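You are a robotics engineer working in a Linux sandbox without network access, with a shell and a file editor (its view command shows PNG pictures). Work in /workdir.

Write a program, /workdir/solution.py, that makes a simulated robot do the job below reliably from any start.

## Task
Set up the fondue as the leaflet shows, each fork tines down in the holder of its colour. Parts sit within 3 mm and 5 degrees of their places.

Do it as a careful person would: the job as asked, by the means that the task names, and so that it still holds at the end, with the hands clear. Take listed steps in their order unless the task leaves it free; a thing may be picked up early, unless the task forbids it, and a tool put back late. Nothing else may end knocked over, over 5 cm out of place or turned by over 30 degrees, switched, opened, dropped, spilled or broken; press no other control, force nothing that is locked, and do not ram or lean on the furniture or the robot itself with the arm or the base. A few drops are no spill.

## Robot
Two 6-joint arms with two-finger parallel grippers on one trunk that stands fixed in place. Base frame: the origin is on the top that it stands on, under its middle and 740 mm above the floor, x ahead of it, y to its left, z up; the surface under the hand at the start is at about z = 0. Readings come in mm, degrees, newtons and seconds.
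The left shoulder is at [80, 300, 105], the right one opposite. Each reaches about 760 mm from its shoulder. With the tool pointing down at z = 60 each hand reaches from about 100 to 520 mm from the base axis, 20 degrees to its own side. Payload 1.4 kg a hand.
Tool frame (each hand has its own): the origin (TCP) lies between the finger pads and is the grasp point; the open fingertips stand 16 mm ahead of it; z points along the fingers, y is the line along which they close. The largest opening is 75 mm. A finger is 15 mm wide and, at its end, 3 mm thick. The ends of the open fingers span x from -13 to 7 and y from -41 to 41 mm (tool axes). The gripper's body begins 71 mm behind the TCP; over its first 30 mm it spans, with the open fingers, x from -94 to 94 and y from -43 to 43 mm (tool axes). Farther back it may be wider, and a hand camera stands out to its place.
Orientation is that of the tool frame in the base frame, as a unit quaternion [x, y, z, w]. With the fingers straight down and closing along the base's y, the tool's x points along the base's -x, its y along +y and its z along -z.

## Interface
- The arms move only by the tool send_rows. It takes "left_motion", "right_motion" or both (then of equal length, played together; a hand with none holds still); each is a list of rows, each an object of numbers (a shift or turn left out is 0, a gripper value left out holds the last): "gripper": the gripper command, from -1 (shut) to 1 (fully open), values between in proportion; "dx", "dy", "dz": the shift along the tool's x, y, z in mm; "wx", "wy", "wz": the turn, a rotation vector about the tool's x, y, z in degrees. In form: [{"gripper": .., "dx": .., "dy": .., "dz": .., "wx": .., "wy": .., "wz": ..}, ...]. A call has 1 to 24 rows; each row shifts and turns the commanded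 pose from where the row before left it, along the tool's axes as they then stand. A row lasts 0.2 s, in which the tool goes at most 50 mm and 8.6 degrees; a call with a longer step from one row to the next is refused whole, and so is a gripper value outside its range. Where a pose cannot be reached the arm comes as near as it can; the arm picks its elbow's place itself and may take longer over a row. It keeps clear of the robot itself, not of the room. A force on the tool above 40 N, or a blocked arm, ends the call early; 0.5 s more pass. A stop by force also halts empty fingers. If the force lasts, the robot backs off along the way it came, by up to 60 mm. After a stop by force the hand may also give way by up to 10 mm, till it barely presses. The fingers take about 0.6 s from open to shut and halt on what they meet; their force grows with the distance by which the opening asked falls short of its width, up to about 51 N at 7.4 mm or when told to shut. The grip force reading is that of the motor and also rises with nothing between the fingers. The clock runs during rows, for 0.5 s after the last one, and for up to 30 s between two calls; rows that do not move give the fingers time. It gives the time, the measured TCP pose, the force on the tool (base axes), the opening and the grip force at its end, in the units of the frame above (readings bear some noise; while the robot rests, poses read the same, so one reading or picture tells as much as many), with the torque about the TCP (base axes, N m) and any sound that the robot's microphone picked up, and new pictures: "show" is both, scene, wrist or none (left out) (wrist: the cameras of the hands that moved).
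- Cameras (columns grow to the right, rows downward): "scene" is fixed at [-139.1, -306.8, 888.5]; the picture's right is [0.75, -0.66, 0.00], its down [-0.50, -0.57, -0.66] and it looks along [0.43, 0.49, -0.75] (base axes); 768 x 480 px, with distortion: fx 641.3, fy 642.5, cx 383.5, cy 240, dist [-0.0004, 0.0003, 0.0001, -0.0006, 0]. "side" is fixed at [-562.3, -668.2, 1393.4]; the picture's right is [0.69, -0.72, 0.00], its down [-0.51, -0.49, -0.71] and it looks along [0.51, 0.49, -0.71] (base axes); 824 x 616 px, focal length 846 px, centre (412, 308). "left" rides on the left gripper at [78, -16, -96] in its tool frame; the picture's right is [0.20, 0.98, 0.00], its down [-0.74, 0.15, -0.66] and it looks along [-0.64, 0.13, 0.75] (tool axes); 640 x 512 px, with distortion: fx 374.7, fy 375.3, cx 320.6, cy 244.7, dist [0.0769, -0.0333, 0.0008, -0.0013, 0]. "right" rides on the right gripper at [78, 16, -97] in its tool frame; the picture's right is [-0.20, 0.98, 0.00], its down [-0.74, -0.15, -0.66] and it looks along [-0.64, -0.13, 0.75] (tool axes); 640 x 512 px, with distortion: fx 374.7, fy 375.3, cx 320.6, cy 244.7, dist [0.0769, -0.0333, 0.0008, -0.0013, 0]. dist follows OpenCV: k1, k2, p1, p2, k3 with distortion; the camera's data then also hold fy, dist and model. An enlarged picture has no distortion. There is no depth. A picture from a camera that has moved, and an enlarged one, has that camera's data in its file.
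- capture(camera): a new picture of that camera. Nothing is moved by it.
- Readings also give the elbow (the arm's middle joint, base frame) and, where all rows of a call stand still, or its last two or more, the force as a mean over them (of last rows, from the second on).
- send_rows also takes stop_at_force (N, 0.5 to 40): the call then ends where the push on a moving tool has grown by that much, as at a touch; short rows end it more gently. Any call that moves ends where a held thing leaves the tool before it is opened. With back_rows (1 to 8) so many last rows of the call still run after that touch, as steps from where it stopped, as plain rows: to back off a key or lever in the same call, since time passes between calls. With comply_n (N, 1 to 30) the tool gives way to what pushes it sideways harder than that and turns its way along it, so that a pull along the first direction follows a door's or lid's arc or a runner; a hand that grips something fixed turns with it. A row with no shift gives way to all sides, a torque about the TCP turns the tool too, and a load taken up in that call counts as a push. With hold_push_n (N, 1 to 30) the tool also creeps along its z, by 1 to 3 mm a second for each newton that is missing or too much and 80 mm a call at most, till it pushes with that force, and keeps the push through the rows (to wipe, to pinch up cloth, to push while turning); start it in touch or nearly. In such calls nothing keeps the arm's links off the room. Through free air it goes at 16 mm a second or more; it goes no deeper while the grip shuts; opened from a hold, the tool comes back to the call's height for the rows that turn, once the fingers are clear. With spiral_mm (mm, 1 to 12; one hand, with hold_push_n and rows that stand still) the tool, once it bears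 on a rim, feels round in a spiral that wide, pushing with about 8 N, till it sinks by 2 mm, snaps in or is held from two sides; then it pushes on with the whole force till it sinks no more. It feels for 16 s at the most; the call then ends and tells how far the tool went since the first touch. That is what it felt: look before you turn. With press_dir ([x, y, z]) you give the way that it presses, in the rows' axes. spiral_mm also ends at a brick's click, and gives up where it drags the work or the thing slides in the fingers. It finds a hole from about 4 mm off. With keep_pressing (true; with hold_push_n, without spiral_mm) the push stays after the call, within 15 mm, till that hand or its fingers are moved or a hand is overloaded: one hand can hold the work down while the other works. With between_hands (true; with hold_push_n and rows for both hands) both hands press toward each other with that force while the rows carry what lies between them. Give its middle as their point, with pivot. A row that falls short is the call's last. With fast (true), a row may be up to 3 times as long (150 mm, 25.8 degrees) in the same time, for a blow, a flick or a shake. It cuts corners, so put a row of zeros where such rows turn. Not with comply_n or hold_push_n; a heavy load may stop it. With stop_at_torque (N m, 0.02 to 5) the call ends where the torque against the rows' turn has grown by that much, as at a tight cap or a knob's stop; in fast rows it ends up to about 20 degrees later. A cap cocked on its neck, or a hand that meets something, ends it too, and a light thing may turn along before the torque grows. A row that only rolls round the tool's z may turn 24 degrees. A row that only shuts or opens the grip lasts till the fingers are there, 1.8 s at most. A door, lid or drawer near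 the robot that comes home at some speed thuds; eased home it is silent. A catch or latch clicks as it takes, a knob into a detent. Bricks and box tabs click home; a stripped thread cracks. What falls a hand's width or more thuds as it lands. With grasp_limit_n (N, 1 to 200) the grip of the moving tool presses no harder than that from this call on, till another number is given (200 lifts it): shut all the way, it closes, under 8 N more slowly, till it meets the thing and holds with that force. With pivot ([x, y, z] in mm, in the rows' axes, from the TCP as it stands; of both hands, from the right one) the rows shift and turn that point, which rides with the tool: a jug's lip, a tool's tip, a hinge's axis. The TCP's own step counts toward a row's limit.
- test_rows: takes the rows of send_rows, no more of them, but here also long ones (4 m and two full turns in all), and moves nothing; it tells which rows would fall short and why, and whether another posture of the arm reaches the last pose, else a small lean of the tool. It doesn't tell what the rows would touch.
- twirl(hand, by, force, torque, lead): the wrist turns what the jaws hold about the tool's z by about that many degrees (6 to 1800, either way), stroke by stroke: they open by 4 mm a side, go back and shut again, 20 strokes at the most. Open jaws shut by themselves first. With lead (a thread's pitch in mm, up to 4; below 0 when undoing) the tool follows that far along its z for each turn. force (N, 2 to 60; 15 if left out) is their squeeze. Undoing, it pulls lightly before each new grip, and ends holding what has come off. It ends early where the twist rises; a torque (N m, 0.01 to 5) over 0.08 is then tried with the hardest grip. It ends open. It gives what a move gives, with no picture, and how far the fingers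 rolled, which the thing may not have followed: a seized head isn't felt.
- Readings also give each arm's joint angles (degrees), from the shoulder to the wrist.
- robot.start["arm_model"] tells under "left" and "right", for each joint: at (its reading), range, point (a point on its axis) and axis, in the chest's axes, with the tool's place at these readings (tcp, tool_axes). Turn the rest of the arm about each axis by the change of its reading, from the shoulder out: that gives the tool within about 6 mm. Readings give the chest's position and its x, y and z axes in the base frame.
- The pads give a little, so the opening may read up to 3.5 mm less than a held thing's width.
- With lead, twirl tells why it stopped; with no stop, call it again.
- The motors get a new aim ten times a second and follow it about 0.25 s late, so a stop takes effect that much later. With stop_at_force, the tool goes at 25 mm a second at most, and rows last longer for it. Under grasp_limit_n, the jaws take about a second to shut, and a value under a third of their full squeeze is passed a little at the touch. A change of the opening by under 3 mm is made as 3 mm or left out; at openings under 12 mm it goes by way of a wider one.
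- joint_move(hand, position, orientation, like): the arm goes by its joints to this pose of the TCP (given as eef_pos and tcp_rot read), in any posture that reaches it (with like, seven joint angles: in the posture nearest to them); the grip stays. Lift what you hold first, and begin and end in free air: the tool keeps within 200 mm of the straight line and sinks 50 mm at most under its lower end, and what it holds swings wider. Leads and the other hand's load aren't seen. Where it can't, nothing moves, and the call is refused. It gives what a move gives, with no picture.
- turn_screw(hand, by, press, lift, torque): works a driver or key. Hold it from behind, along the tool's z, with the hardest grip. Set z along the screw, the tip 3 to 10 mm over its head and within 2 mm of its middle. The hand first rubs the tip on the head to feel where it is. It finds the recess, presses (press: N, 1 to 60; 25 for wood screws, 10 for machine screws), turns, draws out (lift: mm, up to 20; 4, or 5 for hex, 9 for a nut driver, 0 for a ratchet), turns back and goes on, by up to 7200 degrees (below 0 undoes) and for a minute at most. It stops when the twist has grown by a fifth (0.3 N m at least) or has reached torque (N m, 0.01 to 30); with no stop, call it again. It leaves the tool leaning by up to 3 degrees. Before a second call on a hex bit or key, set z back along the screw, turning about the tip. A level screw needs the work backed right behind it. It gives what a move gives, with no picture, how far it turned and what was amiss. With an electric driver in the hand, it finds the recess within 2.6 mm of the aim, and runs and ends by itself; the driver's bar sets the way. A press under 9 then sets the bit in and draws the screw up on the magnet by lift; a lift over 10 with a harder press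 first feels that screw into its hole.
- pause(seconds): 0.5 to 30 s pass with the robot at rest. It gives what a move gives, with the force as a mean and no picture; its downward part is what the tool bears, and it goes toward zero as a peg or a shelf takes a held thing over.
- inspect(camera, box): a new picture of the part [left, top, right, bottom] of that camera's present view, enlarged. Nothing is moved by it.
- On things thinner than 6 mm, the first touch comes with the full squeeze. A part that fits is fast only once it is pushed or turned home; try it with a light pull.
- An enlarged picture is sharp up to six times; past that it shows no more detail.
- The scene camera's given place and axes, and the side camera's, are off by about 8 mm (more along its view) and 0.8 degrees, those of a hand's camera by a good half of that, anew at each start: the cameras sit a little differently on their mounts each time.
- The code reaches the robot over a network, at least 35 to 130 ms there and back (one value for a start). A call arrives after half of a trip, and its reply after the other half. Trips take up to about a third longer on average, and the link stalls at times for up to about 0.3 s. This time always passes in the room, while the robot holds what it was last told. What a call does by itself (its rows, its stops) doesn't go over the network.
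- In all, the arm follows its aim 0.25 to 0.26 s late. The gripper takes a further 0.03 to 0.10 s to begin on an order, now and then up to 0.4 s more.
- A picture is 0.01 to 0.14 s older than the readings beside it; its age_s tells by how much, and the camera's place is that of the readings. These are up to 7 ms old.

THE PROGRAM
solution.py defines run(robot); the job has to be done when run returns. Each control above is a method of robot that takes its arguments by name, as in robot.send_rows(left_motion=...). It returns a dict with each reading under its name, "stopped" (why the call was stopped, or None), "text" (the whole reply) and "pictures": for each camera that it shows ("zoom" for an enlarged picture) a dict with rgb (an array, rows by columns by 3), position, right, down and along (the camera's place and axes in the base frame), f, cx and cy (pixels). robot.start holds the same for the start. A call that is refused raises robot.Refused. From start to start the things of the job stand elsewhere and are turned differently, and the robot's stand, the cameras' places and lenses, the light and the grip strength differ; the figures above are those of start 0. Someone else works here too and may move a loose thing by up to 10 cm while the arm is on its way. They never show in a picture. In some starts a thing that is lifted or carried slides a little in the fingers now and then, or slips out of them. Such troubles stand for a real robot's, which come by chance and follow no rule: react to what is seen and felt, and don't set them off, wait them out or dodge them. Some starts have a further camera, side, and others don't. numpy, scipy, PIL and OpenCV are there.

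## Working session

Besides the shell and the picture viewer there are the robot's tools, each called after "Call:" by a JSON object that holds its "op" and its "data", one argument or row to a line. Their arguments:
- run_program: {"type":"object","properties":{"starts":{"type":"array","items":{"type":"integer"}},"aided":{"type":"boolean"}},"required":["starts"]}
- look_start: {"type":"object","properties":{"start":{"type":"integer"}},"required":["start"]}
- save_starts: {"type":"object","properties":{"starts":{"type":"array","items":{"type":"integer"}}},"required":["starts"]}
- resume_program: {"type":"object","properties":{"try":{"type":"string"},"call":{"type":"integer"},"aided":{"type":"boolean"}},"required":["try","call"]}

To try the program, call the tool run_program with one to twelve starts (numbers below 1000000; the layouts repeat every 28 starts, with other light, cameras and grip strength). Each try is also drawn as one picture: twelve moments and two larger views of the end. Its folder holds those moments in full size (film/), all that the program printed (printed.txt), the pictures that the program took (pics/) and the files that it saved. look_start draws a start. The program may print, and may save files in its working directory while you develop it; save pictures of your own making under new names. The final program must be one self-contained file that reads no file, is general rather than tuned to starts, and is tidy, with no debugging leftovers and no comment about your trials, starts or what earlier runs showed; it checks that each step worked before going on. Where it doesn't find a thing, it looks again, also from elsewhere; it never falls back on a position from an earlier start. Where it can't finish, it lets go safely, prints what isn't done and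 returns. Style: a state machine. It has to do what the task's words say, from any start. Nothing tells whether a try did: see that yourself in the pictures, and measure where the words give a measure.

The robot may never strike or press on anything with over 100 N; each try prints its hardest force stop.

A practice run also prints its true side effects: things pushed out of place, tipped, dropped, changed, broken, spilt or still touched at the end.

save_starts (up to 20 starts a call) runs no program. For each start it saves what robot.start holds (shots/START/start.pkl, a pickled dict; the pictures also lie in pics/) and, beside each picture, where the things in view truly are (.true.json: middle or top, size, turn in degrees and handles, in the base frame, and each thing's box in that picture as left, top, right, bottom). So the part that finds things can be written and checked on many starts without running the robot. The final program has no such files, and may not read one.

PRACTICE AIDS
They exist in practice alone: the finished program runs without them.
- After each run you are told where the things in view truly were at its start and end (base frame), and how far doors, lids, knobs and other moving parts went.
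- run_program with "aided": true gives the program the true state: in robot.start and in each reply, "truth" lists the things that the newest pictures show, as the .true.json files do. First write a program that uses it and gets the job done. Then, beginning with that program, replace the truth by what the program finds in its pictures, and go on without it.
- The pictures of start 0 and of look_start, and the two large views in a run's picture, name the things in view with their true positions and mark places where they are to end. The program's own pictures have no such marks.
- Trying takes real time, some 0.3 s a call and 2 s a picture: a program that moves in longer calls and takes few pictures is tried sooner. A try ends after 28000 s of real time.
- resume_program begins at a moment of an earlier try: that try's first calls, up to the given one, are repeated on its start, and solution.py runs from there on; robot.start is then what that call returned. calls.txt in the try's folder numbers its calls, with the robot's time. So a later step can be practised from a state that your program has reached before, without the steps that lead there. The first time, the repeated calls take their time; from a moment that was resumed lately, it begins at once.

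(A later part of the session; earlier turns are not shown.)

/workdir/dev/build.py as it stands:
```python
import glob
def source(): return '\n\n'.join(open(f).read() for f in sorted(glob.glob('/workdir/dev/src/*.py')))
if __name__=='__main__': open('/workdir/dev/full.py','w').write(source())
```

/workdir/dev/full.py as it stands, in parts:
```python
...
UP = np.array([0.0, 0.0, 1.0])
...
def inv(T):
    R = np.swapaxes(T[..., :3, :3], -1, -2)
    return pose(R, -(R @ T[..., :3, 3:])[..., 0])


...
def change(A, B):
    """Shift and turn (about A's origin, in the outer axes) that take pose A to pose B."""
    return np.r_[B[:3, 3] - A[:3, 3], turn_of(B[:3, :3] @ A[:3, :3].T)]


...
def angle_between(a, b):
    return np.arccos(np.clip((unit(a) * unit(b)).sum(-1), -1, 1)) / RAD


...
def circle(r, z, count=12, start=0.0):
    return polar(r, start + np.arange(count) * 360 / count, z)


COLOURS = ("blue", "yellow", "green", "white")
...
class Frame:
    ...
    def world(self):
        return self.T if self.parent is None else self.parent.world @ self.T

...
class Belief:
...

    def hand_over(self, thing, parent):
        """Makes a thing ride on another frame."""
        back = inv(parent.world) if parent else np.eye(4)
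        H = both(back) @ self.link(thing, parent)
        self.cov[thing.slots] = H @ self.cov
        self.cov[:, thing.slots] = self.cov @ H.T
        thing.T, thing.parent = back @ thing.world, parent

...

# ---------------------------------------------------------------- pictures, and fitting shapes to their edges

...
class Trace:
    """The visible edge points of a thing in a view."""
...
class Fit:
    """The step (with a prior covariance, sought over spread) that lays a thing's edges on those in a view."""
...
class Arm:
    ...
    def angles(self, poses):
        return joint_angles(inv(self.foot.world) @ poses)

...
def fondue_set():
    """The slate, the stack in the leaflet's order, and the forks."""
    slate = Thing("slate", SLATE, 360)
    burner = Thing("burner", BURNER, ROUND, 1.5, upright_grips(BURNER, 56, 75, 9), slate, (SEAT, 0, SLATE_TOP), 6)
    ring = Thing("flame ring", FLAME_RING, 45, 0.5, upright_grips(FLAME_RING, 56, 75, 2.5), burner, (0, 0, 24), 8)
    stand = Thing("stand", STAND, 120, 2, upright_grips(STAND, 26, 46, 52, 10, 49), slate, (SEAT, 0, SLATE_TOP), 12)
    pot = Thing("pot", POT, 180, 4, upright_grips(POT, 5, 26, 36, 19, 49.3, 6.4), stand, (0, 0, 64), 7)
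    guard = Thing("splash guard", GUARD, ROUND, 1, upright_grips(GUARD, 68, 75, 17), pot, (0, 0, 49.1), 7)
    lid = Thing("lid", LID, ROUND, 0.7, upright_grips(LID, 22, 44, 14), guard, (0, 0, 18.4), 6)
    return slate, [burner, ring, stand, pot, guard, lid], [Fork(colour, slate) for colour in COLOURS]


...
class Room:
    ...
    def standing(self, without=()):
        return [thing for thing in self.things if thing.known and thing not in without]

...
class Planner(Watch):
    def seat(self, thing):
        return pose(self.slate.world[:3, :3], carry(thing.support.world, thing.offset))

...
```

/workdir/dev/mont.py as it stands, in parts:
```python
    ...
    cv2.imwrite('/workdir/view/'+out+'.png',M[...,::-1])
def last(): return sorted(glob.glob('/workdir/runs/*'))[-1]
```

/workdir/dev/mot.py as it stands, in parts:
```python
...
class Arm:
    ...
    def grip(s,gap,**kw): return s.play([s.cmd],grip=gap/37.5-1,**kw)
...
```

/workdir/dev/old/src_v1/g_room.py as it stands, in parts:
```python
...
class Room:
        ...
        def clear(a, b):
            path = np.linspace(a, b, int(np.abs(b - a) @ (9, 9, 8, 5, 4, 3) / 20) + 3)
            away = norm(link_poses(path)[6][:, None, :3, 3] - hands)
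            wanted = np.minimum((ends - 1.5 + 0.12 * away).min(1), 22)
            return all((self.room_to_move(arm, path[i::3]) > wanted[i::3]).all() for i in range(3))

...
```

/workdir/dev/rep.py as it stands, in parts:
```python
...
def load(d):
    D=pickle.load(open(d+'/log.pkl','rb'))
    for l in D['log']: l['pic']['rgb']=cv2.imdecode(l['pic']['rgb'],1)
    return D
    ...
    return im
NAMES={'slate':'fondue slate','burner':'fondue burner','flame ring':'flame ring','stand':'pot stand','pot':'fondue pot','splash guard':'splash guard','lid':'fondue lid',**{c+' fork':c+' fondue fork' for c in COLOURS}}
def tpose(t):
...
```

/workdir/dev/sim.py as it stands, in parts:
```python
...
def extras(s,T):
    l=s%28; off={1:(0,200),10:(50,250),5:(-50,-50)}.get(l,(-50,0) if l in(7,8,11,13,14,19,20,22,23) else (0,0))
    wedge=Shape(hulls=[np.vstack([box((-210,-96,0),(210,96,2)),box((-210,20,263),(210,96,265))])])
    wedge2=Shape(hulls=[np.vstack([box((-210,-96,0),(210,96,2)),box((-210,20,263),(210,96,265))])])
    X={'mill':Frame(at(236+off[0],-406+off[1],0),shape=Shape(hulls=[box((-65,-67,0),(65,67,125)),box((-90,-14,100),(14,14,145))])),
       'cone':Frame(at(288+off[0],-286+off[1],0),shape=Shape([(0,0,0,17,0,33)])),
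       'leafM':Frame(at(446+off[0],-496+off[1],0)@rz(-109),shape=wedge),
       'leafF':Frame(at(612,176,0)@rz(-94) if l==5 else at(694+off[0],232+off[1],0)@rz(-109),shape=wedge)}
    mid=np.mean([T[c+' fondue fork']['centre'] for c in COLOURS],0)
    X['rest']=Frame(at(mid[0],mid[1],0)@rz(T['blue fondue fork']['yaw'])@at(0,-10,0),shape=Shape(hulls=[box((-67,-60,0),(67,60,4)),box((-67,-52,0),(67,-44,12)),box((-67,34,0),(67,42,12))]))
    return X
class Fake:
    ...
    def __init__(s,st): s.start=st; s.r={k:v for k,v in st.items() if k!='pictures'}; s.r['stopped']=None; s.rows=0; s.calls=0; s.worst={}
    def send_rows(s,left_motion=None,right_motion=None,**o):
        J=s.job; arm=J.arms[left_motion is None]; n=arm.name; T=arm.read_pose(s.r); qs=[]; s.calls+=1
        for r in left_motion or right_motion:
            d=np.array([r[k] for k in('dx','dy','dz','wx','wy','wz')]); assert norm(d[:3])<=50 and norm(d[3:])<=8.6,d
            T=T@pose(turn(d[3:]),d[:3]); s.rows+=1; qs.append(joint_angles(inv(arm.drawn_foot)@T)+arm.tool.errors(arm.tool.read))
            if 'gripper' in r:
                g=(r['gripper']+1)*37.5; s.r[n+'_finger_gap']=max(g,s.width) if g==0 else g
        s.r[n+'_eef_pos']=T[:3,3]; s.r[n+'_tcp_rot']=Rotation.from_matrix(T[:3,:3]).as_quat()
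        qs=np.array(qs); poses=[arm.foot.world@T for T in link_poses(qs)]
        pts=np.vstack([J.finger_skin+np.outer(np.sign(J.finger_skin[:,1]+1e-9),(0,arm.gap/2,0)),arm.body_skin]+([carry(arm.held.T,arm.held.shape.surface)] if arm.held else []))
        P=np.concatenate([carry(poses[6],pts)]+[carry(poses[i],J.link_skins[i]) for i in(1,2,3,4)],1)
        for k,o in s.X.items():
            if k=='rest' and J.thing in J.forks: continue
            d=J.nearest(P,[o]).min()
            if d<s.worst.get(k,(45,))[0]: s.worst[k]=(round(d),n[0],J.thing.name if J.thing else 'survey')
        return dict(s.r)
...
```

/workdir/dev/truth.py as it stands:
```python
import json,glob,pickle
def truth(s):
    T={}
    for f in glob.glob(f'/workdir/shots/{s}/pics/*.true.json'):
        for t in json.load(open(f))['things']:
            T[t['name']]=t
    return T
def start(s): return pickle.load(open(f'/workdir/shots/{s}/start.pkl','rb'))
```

View /workdir/start0/pics/000_side.png

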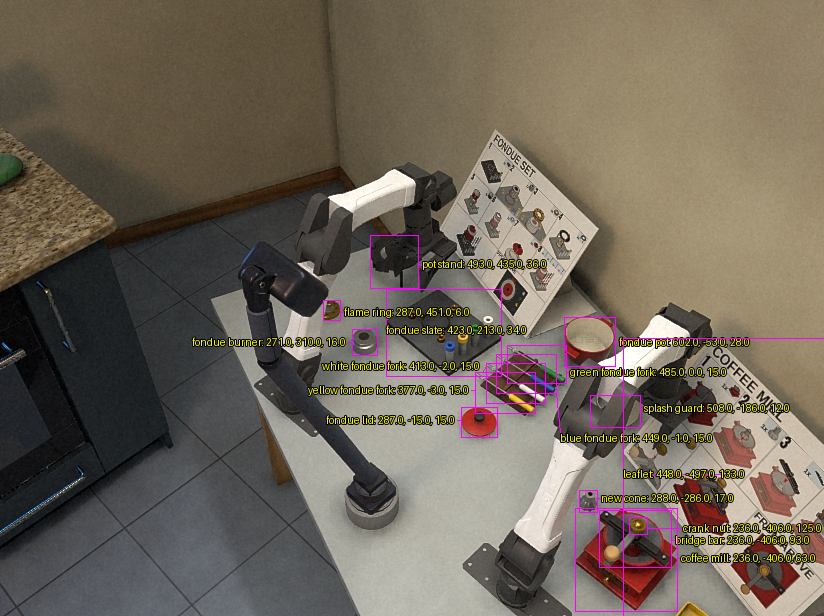

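```bash
cd /workdir/dev; cat > wrap.py <<'EOF'
"""Runs the job with a log (log.txt), overlays (ov/) and a record of all replies (rec.pkl)."""
import sys,os,pickle,traceback,time,types
import numpy as np, cv2
import build
M=types.ModuleType('fullsnap'); SRC=build.source(); open('full_used.py','w').write(SRC) if os.getcwd().startswith('/workdir/runs') else None
exec(compile(SRC,'/workdir/dev/full.py','exec'),M.__dict__); globals().update({k:v for k,v in M.__dict__.items() if not k.startswith('__')})
np.set_printoptions(precision=1,suppress=True,linewidth=200)
NAMES={'slate':'fondue slate','burner':'fondue burner','flame ring':'flame ring','stand':'pot stand','pot':'fondue pot','splash guard':'splash guard','lid':'fondue lid',**{c+' fork':c+' fondue fork' for c in COLOURS}}
class Log:
    f=None; n=0; t=0
    @classmethod
    def w(c,*a): c.f.write('%4d %5.0f '%(c.n,c.t)+' '.join(map(str,a))+'\n'); c.f.flush()
def pack(r):
    r={k:v for k,v in r.items() if k!='text'}
    r['pictures']={k:{**p,'rgb':cv2.imencode('.png',p['rgb'],[cv2.IMWRITE_PNG_COMPRESSION,1])[1]} for k,p in r.get('pictures',{}).items()}; return r
def unpack(r):
    r=dict(r); r['pictures']={k:{**p,'rgb':cv2.imdecode(p['rgb'],1)} for k,p in r['pictures'].items()}; return r
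class Rec:
    def __init__(s,robot,record=True):
        s.r=robot; s.start=robot.start; s.Refused=robot.Refused; s.last=robot.start; s.truth={}; s.out=open('rec.pkl','wb') if record else None
        if record: pickle.dump(pack(robot.start),s.out)
    def send_rows(s,**o):
        Log.n+=1
        try: r=s.r.send_rows(**o)
        except s.Refused as e:
            Log.w('REFUSED',e); s.out and pickle.dump(dict(refused=str(e)),s.out); raise
        s.last=r; Log.t=r['time_s']
        if s.out: pickle.dump({**pack(r),'call':o},s.out); s.out.flush()
        s.truth={t['name']:t for t in r.get('truth') or []}
        if r['stopped']: n='left' if 'left_motion' in o else 'right'; Log.w('STOPPED',n,r['stopped'],r[n+'_force'])
        if r.get('sound'): Log.w('SOUND',r['sound'])
        return r
def draw(view,things,seen,g=.8):
    im=np.ascontiguousarray((255*(view.rgb/255.)**g).astype('uint8'))
    for t in things:
        for p in Trace(view,t,things,6).pixels: cv2.circle(im,(int(p[0]*16),int(p[1]*16)),10,(0,255,255) if t in seen else (255,0,255),-1,cv2.LINE_AA,4)
    return im
fits=[]
_init=M.Fit.__init__
def init(s,view,thing,*a,**k): _init(s,view,thing,*a,**k); fits.append(s)
M.Fit.__init__=init
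_settle=M.Arm.settle
def settle(s,goal,point,within,*a,**k):
    n=Log.n; e=_settle(s,goal,point,within,*a,**k); Log.w('   settle',s.name[0],Log.n-n,'err',e,'trim',s.trim,'F',np.array(s.robot.last[s.name+'_force'])); return e
M.Arm.settle=settle
class Dev(M.Job):
    pictures=True
    def view(s,arm,bl): s.lastview=super().view(arm,bl); return s.lastview
    def look(s,arm):
        fits.clear(); before={t:t.missing for t in s.things}; seen=super().look(arm); v=s.lastview; items=[]
        for t in s.things:
            f=[f for f in fits if f.thing is t and f.count>=8]
            if f and (t in(s.thing,s.slate) or t not in seen and f[-1].count>=20 or before[t]):
                items.append('%s%s %d/%.2f'%('' if t in seen else '!',t.name[:5],f[-1].count,f[-1].share)+(' %s'%f[-1].step if t is s.thing and not before[t] else '')+(' MISSING' if t.missing else ' found' if before[t] else ''))
        Log.w('  look',arm.name[0],'gap %.1f'%arm.gap,'; '.join(items))
        if s.pictures:
            os.makedirs('ov',exist_ok=True); cv2.imwrite('ov/%04d.jpg'%Log.n,draw(v,s.standing(),seen)[...,::-1],[cv2.IMWRITE_JPEG_QUALITY,88])
        return seen
    def grasp(s,arm,thing,grip):
        T=thing.world@grip.pose; Log.w(' grasp',arm.name,thing.name,grip.kind,'tilt %.0f'%angle_between(T[:3,2],-UP),'at',T[:3,3],'q',arm.angles(T)); r=super().grasp(arm,thing,grip); Log.w(' grasped',r,'gap',arm.gap); return r
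    def put(s,arm,goal,depth,parent):
        Log.w(' put',arm.name,arm.held.name,'at',goal()[:3,3],'q',arm.angles(goal()@inv(arm.held.T))); s.goal=goal; return super().put(arm,goal,depth,parent)
    def withdraw(s,arm,thing,*a):
        if s.arm is arm and s.state!='hand_over': Log.w(' release: off goal',change(s.goal(),thing.world))
        return super().withdraw(arm,thing,*a)
    def sits(s,thing): r=super().sits(thing); Log.w(' SITS',thing.name,r,change(s.seat(thing),thing.world)); return r
for name in 'wake survey choose pick hand_over set_down place recover finish give_up review'.split():
    def make(name):
        def state(s):
            s.state=name
            if name!='choose': Log.w(name.upper(),s.thing.name if s.thing else '')
            try: return getattr(M.Job,name)(s)
            except s.troubles as e: Log.w('SETBACK',name,type(e).__name__,e); raise
        state.__name__=name; return state
    if hasattr(M.Job,name): setattr(Dev,name,make(name))
def run(robot):
    Log.f=open('log.txt','w'); Log.n=0
    try: Dev(Rec(robot)).run()
    except Exception: Log.w(traceback.format_exc()); print('CRASH')
class Replay:
    class Refused(Exception): pass
    class End(BaseException): pass
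    def __init__(s,d,until=10**9): s.f=open(d+'/rec.pkl','rb'); s.start=unpack(pickle.load(s.f)); s.n=0; s.until=until
    def send_rows(s,**o):
        s.n+=1
        if s.n>s.until: raise s.End
        try: r=pickle.load(s.f)
        except EOFError: raise s.End
        if 'refused' in r: raise s.Refused(r['refused'])
        assert r['call'].keys()==o.keys(),('diverged',s.n,r['call'].keys(),o.keys())
        return unpack(r)
EOF
python build.py; cat > ../solution.py <<'EOF'
import sys
sys.path.insert(0, '/workdir/dev')
from wrap import run
EOF
python -c "import wrap"
```

```text
(no output)
```

Call:
{"op": "run_program", "data": {
  "starts": [0],
  "aided": true
}}

```text
start 0: the program ran to its end; ended at 808 s after 574 calls; force stops 0; side effects: none; picture: runs/009_start0/film.png
truly, at the start (base frame, mm): fondue slate middle [423.0, 213.0, 34.0], turned -94.0 degrees; blue fondue fork middle [449.0, -1.0, 15.0], turned 2.0 degrees; yellow fondue fork middle [377.0, -3.0, 15.0], turned 2.0 degrees; green fondue fork middle [485.0, 0.0, 15.0], turned 2.0 degrees; white fondue fork middle [413.0, -2.0, 15.0], turned 2.0 degrees; fondue burner middle [271.0, 310.0, 16.0], turned -168.0 degrees; flame ring middle [287.0, 451.0, 6.0], turned 90.0 degrees; pot stand middle [493.0, 435.0, 36.0], turned -92.0 degrees; fondue pot middle [602.0, -53.0, 28.0], turned -90.0 degrees; splash guard middle [508.0, -186.0, 12.0], turned -91.0 degrees; fondue lid middle [287.0, -15.0, 15.0], turned 153.0 degrees; new cone middle [288.0, -286.0, 17.0], turned -90.0 degrees; crank nut middle [236.0, -406.0, 125.0], turned -90.0 degrees; bridge bar middle [236.0, -406.0, 93.0], turned -90.0 degrees; leaflet middle [448.0, -497.0, 133.0], turned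 -110.0 degrees; coffee mill middle [236.0, -406.0, 63.0], turned -90.0 degrees
truly, at the end (base frame, mm): fondue slate middle [423.0, 213.0, 34.0], turned -94.0 degrees; blue fondue fork middle [356.0, 139.0, 93.0], turned 103.0 degrees; yellow fondue fork middle [399.0, 132.0, 93.0], turned -132.0 degrees; green fondue fork middle [183.0, 201.0, 6.0], turned -13.0 degrees; white fondue fork middle [413.0, -2.0, 15.0], turned 2.0 degrees; fondue burner middle [424.0, 237.0, 30.0], turned 151.0 degrees; flame ring middle [424.0, 237.0, 43.0], turned 40.0 degrees; pot stand middle [425.0, 237.0, 50.0], turned -95.0 degrees; fondue pot middle [427.0, 236.0, 106.0], turned 84.0 degrees; splash guard middle [426.0, 236.0, 139.0], turned -25.0 degrees; fondue lid middle [426.0, 236.0, 161.0], turned -121.0 degrees; crank nut middle [236.0, -406.0, 125.0], turned -90.0 degrees; mill crank middle [196.0, -406.0, 121.0], turned -180.0 degrees; bridge bar middle [236.0, -406.0, 93.0], turned -90.0 degrees; coffee mill middle [236.0, -406.0, 63.0], turned -90.0 degrees; new cone middle [288.0, -286.0, 17.0], turned -90.0 degrees
Setback in hand_over: the hands can't meet with the green fork
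Setback in hand_over: the hands can't meet with the green fork
Setback in hand_over: the hands can't meet with the green fork
Setback in hand_over: the hands can't meet with the green fork
Setback in hand_over: the hands can't meet with the green fork
Setback in hand_over: the hands can't meet with the green fork
Setback in hand_over: the hands can't meet with the green fork
Setback in hand_over: the hands can't meet with the green fork
Not done: green fork, white fork
```

View /workdir/runs/009_start0/film.png

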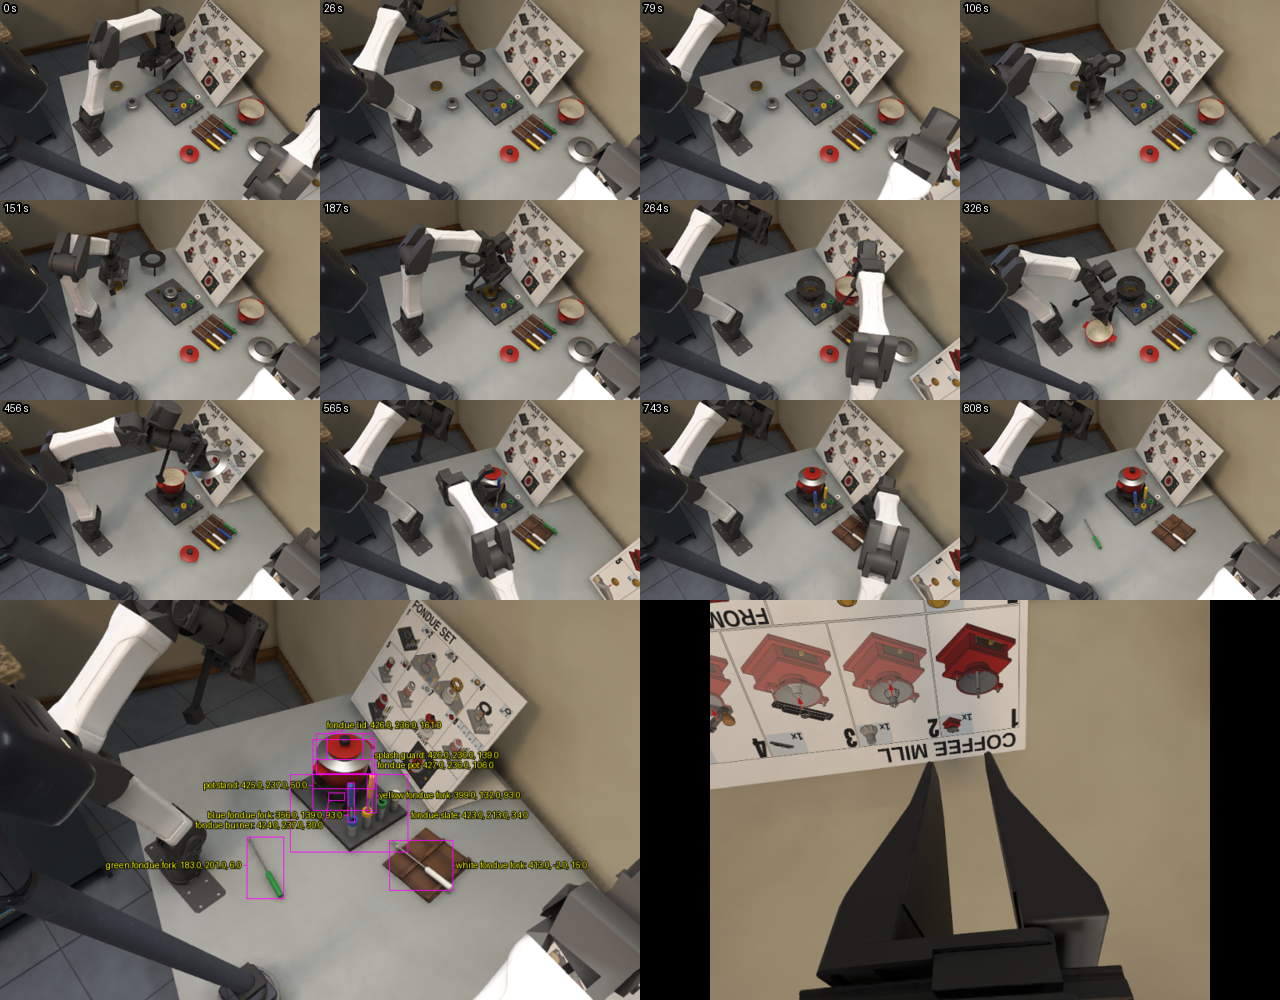

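```bash
cd /workdir/runs/009_start0; wc log.txt; du -sh .; head -150 log.txt | cut -c1-190
```

```text
  309  5209 26486 log.txt
115M	.
   0     0 WAKE 
  16    21 SURVEY 
  19    28   look l gap 9.9 slate 314/0.88 found; burne 95/0.98 found; stand 140/0.99 found
  22    42   look r gap 9.9 !slate 27/0.52; pot 129/0.87 found; lid 68/1.00 found; blue  52/0.83 found; yello 54/0.83 found; white 56/0.82 found
  26    56   look l gap 9.9 flame 122/0.99 found
  31    73   look r gap 9.9 slate 138/0.89; green 49/0.86 found
  35    86   look l gap 9.9 splas 117/0.90 found; !green 41/0.56
  35    86 PICK burner
  35    86  grasp left burner top tilt 20 at [275.9 301.3  26.5] q [ -1.8 -15.8 140.6  38.8 -10.3 -32.6]
  38    94   look l gap 75.0 slate 165/0.87; burne 271/0.89 [ 2.3  1.2  0.5  0.1 -0.1 -0.6]
  40    97    settle l 2 err [ 0.5  0.3  0.5  0.3 -0.2 -0.1] trim [ 0.3  1.3 -0.3  0.2  0.   0.1] F [-0.5 -0.6  2.4]
  41    98   look l gap 75.0 slate 120/0.84; burne 288/0.90 [ 0.9 -0.2  0.4  0.1 -0.1  2.5]
  43   100    settle l 2 err [ 0.3 -0.   0.4  0.1 -0.3  0. ] trim [ 1.5  0.2 -0.3  0.2 -0.3  0.4] F [3.2 0.2 1. ]
  44   101   look l gap 75.0 slate 79/0.73; burne 308/0.93 [ 0.8  0.   0.3  0.1 -0.1  2.3]
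  48   104    settle l 4 err [-0.4 -0.5  0.3 -0.2  0.2 -0.3] trim [ 1.   1.1  0.6  0.1 -0.3  0.6] F [ 1.2 -0.9 -2.1]
  49   106  grasped True gap 54.6
  51   109   look l gap 54.6 slate 166/0.89; burne 289/0.90 [ 0.3  1.   0.2 -0.   0.   0.2]
  51   109 PLACE burner
  51   109  put left burner at [432.1 229.5  13. ] q [-11.   16.5 105.8  37.6  -1.4  -5.4]
  53   114   look l gap 54.6 slate 396/0.80; burne 287/0.89 [-0.2 -0.   0.1  0.  -0.  -0.3]
  57   118    settle l 4 err [ 0.5  0.5  0.3  0.1 -0.2 -0.1] trim [ 2.9 -1.6  0.2 -0.3 -0.6 -0.6] F [-1.3 -0.5  0.7]
  58   119   look l gap 54.6 slate 391/0.73; burne 289/0.84 [-0.  -0.   0.  -0.  -0.1 -0.2]
  62   122    settle l 4 err [-1.8  0.6 -0.4  0.4  0.4  0.3] trim [ 0.8  0.6  1.   0.2 -0.2  0.6] F [-4.9  1.  -2.5]
  63   123   look l gap 54.6 slate 393/0.73; burne 289/0.85 [ 0.  -0.   0.  -0.  -0.  -0.2]
  67   126    settle l 4 err [-0.  -0.2  0.  -0.1  0.1 -0.1] trim [-1.6  0.3 -0.1  0.1  0.3  0.3] F [ 2.  -0.2  0.6]
  68   128   look l gap 54.6 slate 380/0.73; burne 290/0.85 [-0.  -0.  -0.  -0.   0.  -0.3]
  71   130    settle l 3 err [ 0.9 -0.5  1.6 -0.  -0.2  0.1] trim [ 0.6 -1.   0.8 -0.1 -0.   0.5] F [-3.4  1.3 -0.3]
  74   133    settle l 3 err [ 0.7  0.8  0.2 -0.  -0.2  0.1] trim [ 2.1 -1.   0.  -0.1 -0.5  0.5] F [-2.3  2.1  0.4]
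  75   134   look l gap 54.6 slate 357/0.78; burne 261/0.84 [-0.4  0.   0.1  0.1  0.3 -1.3]
  75   134  release: off goal [-0.9 -0.5  0.8  0.2  0.5 -1.1]
  78   138   look l gap 67.6 slate 465/0.80; burne 269/0.91 [-0.  -0.1  0.5 -0.1 -0.6 -0.3]
  78   138  SITS burner True [-0.9 -0.7  1.3  0.  -0.3 58.4]
  78   138 PICK flame ring
  78   138  grasp left flame ring top tilt 20 at [296.6 443.6  20. ] q [ 30.4  -1.4 131.5  31.1  -4.3 -12.9]
  81   144   look l gap 74.6 flame 215/0.96 [-0.   0.4  0.1  0.1  0.   0.1]
  85   148    settle l 4 err [-0.9 -0.6  0.4  0.2  0.1 -0.2] trim [ 1.5  2.6  0.9  0.5 -0.3  0.6] F [3.8 2.  0.1]
  86   149   look l gap 74.6 flame 232/0.94 [0.2 0.2 0.2 0.1 0.  0. ]
  89   151    settle l 3 err [-0.2 -0.8  0.3 -0.1  0.1 -0.3] trim [ 1.6  1.7  0.4  0.8 -0.2  0.3] F [-1.5  1.3  0.4]
  90   152   look l gap 74.6 flame 240/0.94 [ 0.4 -0.   0.2  0.1  0.  -0. ]
  94   156    settle l 4 err [-0.2  1.   0.6 -0.2 -0.1  0.2] trim [ 0.   2.2  0.2  0.3 -0.2  0.4] F [1.6 0.5 0.8]
  95   157  grasped True gap 53.3
  97   160   look l gap 53.3 flame 212/0.93 [ 0.3 -0.1  0.4  0.2  0.1 -0. ]
  97   160 PLACE flame ring
  97   160  put left flame ring at [432.9 228.8  37.6] q [-11.1  16.  102.7  41.7  -1.4  -5.3]
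  99   165   look l gap 53.3 slate 406/0.83; flame 214/0.90 [-0.5  0.   0.3 -0.   0.1  0.1]
 103   169    settle l 4 err [-1.   0.1  0.1 -0.1 -0.  -0.1] trim [ 1.3  0.7  1.3 -0.1 -0.3 -0.6] F [ 3.8 -1.5 -0.5]
 104   170   look l gap 53.3 slate 454/0.84; flame 214/0.91 [ 0.3 -0.  -0.2 -0.   0.  -0. ]
 108   174    settle l 4 err [ 0.1 -1.1 -1.7 -0.   0.4  0.1] trim [ 2.1 -1.   0.9 -0.2 -0.3 -0.7] F [-6.3  2.  -2.1]
 109   174   look l gap 53.3 slate 455/0.82; flame 213/0.92 [-0.  -0.   0.  -0.  -0.2 -0. ]
 111   177    settle l 2 err [-0.1 -0.2 -0.1  0.   0.   0.4] trim [ 2.4 -1.6  0.4 -0.3 -0.4 -0.5] F [-2.8  1.3  0.9]
 114   179    settle l 3 err [-0.7  0.4  1.2  0.   0.2  0.5] trim [ 0.6 -0.9  1.2 -0.3 -0.2  0.2] F [ 4.5 -0.9  0.6]
 115   180   look l gap 53.3 slate 409/0.79; flame 215/0.87 [ 0.3 -0.  -0.1  0.   0.1 -0. ]
 115   180  release: off goal [ 0.8  0.2 -0.6  0.1 -0.1 -0.4]
 118   185   look l gap 68.5 slate 455/0.84; flame 220/0.78 [-0.2 -0.  -0.7 -0.2  0.2  0.1]
 118   185  SITS flame ring True [ 0.7  0.1 -1.5 -0.  -0.1 89.6]
 118   185 PICK stand
 118   185  grasp left stand top tilt 30 at [499.  377.7  68.5] q [11.4 22.8 93.5 35.   7.2 12.4]
 121   190   look l gap 46.3 !slate 17/0.88; stand 334/0.91 [-1.2 -1.5 -0.3 -0.1  0.1 -0.1]
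 124   193    settle l 3 err [-0.2  0.4  0.7 -0.1 -0.1 -0.1] trim [ 2.5 -0.9 -0.5 -0.1 -0.4 -0.6] F [-0.9  0.   0.1]
 125   194   look l gap 46.3 slate 32/0.84; stand 338/0.94 [-0.6 -0.2  0.3  0.   0.   0. ]
 128   197    settle l 3 err [-0.6 -0.2  0.7  0.1  0.   0. ] trim [ 1.4  0.7 -1.  -0.2 -0.5 -0.5] F [ 0.5 -0.5  1.5]
 129   198   look l gap 46.3 slate 45/0.96; stand 323/0.93 [-0.6  0.7  0.5  0.1 -0.1  0.2]
 133   201    settle l 4 err [-0.7 -0.6  0.5  0.   0.2  0.1] trim [ 0.9 -1.2  2.6  0.  -0.3 -0.4] F [-2.4  0.3 -2.8]
 134   202  grasped True gap 26.7
 136   206   look l gap 26.6 slate 33/0.97; stand 304/0.93 [-0.6 -0.5  0.7 -0.2  0.  -0.2]
 136   206 PLACE stand
 136   206  put left stand at [433.9 229.4  12.9] q [-19.5   8.9 107.9  34.3  -6.6 -12.4]
 138   211   look l gap 26.6 slate 348/0.84; stand 304/0.92 [-0.  -0.1 -0.  -0.  -0.  -0.1]
 142   215    settle l 4 err [ 1.4  0.1  2.   0.2 -0.6 -0. ] trim [ 7.   3.2  6.6  0.7 -2.2  0.4] F [ 2.2 -0.7 -4. ]
 143   216   look l gap 26.6 slate 362/0.84; stand 308/0.92 [ 0.8 -0.2 -0.1 -0.1 -0.6 -0.1]
 146   219    settle l 3 err [-0.6 -0.2 -0.7  0.2  0.1 -0.2] trim [ 6.5  1.8  3.5  0.9 -2.   0.2] F [1.1 1.  1.2]
 149   222    settle l 3 err [ 0.5  0.7  0.7 -0.2  0.1  0. ] trim [ 7.   3.3  3.6  0.7 -1.9  0.3] F [-0.9  0.2 -0.2]
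 150   223   look l gap 26.6 slate 394/0.82; stand 284/0.91 [-0.  -0.1  0.  -0.1 -0.  -0.1]
 150   223  release: off goal [-0.3 -0.5  0.7  0.  -0.2 -0. ]
 153   228   look l gap 37.7 slate 214/0.92; stand 269/0.91 [ 0.1 -0.3 -0.3 -0.   0.1 -0.4]
 153   228  SITS stand True [  -0.1   -0.3    0.6    0.2    0.3 -120.3]
 153   228 PICK pot
 154   231  grasp right pot top tilt 40 at [ 574.  -106.1   52.5] q [26.2 44.5 65.2 41.4 29.5 51.2]
 157   238   look r gap 26.0 pot 207/0.97 [-2.1 -3.5 -3.2 -0.4  0.5 -1.1]
 161   242    settle r 4 err [-1.1  0.8  1.8 -0.  -0.1 -0. ] trim [ 2.7 -0.8  3.6  0.3 -1.  -0.6] F [5.5 4.5 0.5]
 162   243   look r gap 26.0 pot 274/0.89 [ 0.3 -0.7  1.2 -0.   0.  -0.4]
 166   247    settle r 4 err [ 1.4 -0.5  1.3  0.  -0.   0. ] trim [ 3.4  0.1  2.5  0.1 -1.  -0.4] F [-2.3 -2.7 -1.2]
 167   248   look r gap 26.0 pot 299/0.78 [ 0.5 -0.3 -0.6  0.   0.1 -0.1]
 171   252    settle r 4 err [-2.6  0.3 -0.2 -0.3  0.8  0.3] trim [ 2.3 -1.   2.  -0.  -0.2 -0.2] F [-4.2 -2.3 -2.2]
 172   253  grasped True gap 4.6
 174   256   look r gap 4.6 pot 269/0.75 [ 2.2 -0.4  0.1  0.3 -0.5 -1.6]
 174   256 SET_DOWN pot
 174   256  put right pot at [200. 160.   0.] q [ 63.3  25.   97.8  18.6 -13.5  -6.3]
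 178   272   look r gap 4.6 slate 262/0.78; pot 268/0.77 [ 0.4 -0.8  0.8  0.6 -0.5 -0. ]
 182   277    settle r 4 err [ 0.7  6.1  4.7  1.5  0.3 -0.1] trim [-0.7  7.   7.   2.5  1.   0.2] F [ 3.6  7.1 -0.1]
 183   278   look r gap 4.5 slate 241/0.72; pot 267/0.76 [-0.1  1.3  0.8  1.9  0.1 -0.4]
 187   281    settle r 4 err [ 1.1  3.3  2.1  0.5 -0.3 -0. ] trim [-0.1  7.   7.   2.5  0.5  0.4] F [ 1.9  3.3 -1.1]
 188   282   look r gap 4.5 slate 225/0.76; pot 265/0.78 [-0.2 -0.4 -0.2 -0.2  0.   0.1]
 192   286    settle r 4 err [ 0.7  3.8  2.7  0.6 -0.4 -0. ] trim [ 3.   7.   7.   2.5 -0.3  0.1] F [-2.9 -4.5 -5.8]
 193   287   look r gap 4.5 slate 225/0.77; pot 266/0.75 [-0.1 -0.3  0.1  0.  -0.   0.1]
 197   290    settle r 4 err [ 0.7  3.8  2.7  0.5 -0.2 -0.2] trim [ 5.1  7.   7.   2.5 -0.9 -0.4] F [ 0.7  2.4 -2.4]
 198   291   look r gap 4.5 slate 224/0.79; pot 266/0.76 [-0.   0.1 -0.   0.   0.  -0. ]
 202   294    settle r 4 err [ 0.6  3.7  2.7  0.4 -0.2 -0.3] trim [ 7.   7.   7.   2.5 -1.3 -0.9] F [-1.7 -4.5 -4.6]
 203   295   look r gap 4.5 slate 224/0.78; pot 266/0.76 [-0.1 -0.1  0.   0.   0.   0. ]
 206   298    settle r 3 err [-0.4  3.2  0.5  0.2  0.  -0.1] trim [ 6.5  7.   7.   2.5 -1.3 -1.2] F [0.4 0.2 0.2]
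 207   299   look r gap 4.5 slate 224/0.76; pot 269/0.75 [-0.3  0.1  0.3  0.2  0.3 -0. ]
 207   299  release: off goal [-0.5 -2.5  1.3  0.1  0.3  0.2]
 210   304   look r gap 17.5 slate 222/0.83; pot 159/0.95 [ 0.5  1.3  0.4  0.   0.3 -0. ]
 210   304 PICK pot
 211   310  grasp left pot top tilt 40 at [249.4 174.5  52.9] q [-15.  -18.7 140.9  40.2  37.3  51.3]
 214   316   look l gap 25.6 slate 235/0.83; pot 212/0.81 [ 0.5  2.4 -0.9  0.1  0.2 -0.1]
 218   320    settle l 4 err [-1.5  0.8 -1.2  0.   0.7  0.1] trim [-2.3 -0.2  1.6 -0.5  0.4 -0.4] F [ 2.8  0.7 -0.5]
 219   321   look l gap 25.6 slate 249/0.81; pot 238/0.90 [-0.   0.7 -0.3 -0.2 -0.2 -0. ]
 222   324    settle l 3 err [ 0.1 -0.1  0.4  0.3 -0.5 -0.1] trim [ 0.9 -0.2  2.1 -0.6 -0.3 -0.4] F [ 0.2 -1.6 -1.6]
 223   325   look l gap 25.6 slate 247/0.79; pot 272/0.77 [ 0.7  0.7 -0.1  0.  -0.2  0.5]; !blue  32/0.56
 227   329    settle l 4 err [-0.8  1.4 -0.5  0.3  0.4  0.4] trim [-0.8  3.1  0.8  0.2  0.3  0.3] F [-0.3  0.2 -1.7]
 228   330  grasped True gap 4.1
 230   333   look l gap 4.1 slate 264/0.79; pot 256/0.84 [ 1.   0.5 -0.6 -1.2 -1.3  2.5]
 230   333 PLACE pot
 230   333  put left pot at [434.1 228.5  77.2] q [  1.5   0.5 110.2  31.9  12.2   2.9]
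 232   340   look l gap 4.1 slate 21/1.00; pot 254/0.84 [-0.2  0.1 -0.1  0.1  0.  -0. ]
 236   344    settle l 4 err [ 6.  -1.8  6.9 -0.8 -1.2 -0.3] trim [ 7.  -6.9  7.  -2.5 -2.5 -0.1] F [ 6.7  0.  -4.1]
 237   345   look l gap 4.1 slate 23/1.00; pot 255/0.81 [ 0.1  0.   0.   0.   0.  -0. ]
 241   348    settle l 4 err [ 5.3 -0.   6.9 -0.4 -1.  -0.3] trim [ 7.  -6.8  7.  -2.5 -2.5 -0.8] F [ 4.4  0.1 -4.2]
 242   349   look l gap 4.1 slate 23/1.00; pot 255/0.82 [-0.  0. -0. -0.  0. -0.]
 246   352    settle l 4 err [ 4.9 -0.9  6.5 -0.4 -1.  -0.3] trim [ 7.  -7.   7.  -2.5 -2.5 -1.3] F [ 1.2 -0.9 -6. ]
 247   353   look l gap 4.1 slate 23/1.00; pot 255/0.84 [ 0.  0. -0.  0. -0. -0.]
 251   357    settle l 4 err [ 5.  -0.2  5.4 -0.2 -0.8  0.4] trim [ 7.  -6.8  7.  -2.5 -2.5 -1. ] F [ -4.   -0.9 -10.1]
 252   358   look l gap 4.1 slate 23/0.96; pot 255/0.82 [-0.  0. -0.  0. -0. -0.]
 256   361    settle l 4 err [ 4.9  0.7  5.  -0.1 -0.6  0.5] trim [ 7.  -6.1  7.  -2.5 -2.5 -0. ] F [ 7.8  1.6 -2.3]
 257   362   look l gap 4.1 slate 23/0.96; pot 255/0.83 [-0.  0.  0.  0. -0.  0.]
 260   365    settle l 3 err [ 4.   0.9  3.4  0.  -0.4  0.3] trim [ 7.  -4.4  7.  -2.5 -2.5  0.4] F [ 1.7  1.4 -5.1]
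 263   367    settle l 3 err [ 1.3  0.3  0.3  0.2  0.1 -0.2] trim [ 7.  -3.3  7.  -2.2 -2.4  0.4] F [ 3.2 -0.1 -0.5]
 264   368   look l gap 4.1 slate 23/1.00; pot 256/0.82 [ 0.3 -0.1  0.1 -0.1 -0.1  0. ]
 264   368  release: off goal [-0.5 -0.6  1.1 -0.4 -0.3  0.3]
 267   373   look l gap 17.1 pot 181/0.99 [-0.  -0.6 -0.2  0.3  0.2  0.2]
 267   373  SITS pot True [-0.5 -1.1  0.9 -0.1 -0.1  0.5]
 267   373 PICK splash guard
 268   376  grasp right splash guard top tilt 40 at [ 499.4 -189.9   33.9] q [22.7 30.5 91.5 39.1 35.7 58.8]
 271   383   look r gap 74.8 splas 359/0.80 [-0.2 -1.  -1.3 -0.1  0.1 -2.3]
 275   387    settle r 4 err [-1.6 -0.5  0.1 -0.   0.2  0.2] trim [ 2.3 -1.5  1.1 -0.2 -0.6 -0.4] F [ 2.4 -0.2  1.1]
 276   388   look r gap 74.8 splas 432/0.82 [-0.3  0.1 -0.3 -0.   0.  -1. ]
 279   391    settle r 3 err [-0.3 -0.3  0.1 -0.   0.1  0.1] trim [ 3.8 -0.8  0.1 -0.1 -0.7 -0.6] F [-5.9 -4.3 -0.6]
 280   392   look r gap 74.8 splas 433/0.78 [-0.1  0.3 -0.2  0.   0.1  0.9]
 284   395    settle r 4 err [-0.5  0.5  0.6  0.4  0.  -0.1] trim [ 2.2 -0.6  1.1  0.3 -0.2  0.3] F [5.8 3.8 0.3]
 285   397  grasped True gap 64.7
 287   400   look r gap 64.7 splas 388/0.81 [ 1.3 -1.7  0.1  0.   0.3  1.1]
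 287   400 SET_DOWN splash guard
 287   400  put right splash guard at [ 340. -180.    0.] q [ 38.8  -0.3 130.9  33.3  37.4  64. ]
 289   404   look r gap 64.7 splas 390/0.84 [ 0.2  0.  -0.1  0.2 -0.1  1.1]
 293   409    settle r 4 err [ 0.2 -0.3  0.9 -0.  -0.2  0. ] trim [ 6.1 -1.1  2.9  0.1 -1.2 -0.5] F [ 0.8  0.7 -3.5]
 294   410   look r gap 64.7 splas 390/0.83 [-0.1  0.1  0.   0.   0.   0.6]
 297   412    settle r 3 err [-0.5  0.5 -0.1  0.1 -0.   0. ] trim [ 5.2 -0.3  0.8  0.2 -1.2 -0.6] F [-0.1  0.2  1.7]
 298   413   look r gap 64.7 splas 391/0.82 [-0.  -0.  -0.   0.   0.   0.5]
 298   413  release: off goal [ 0.5 -0.5  1.1 -0.1  0.   0.5]
```

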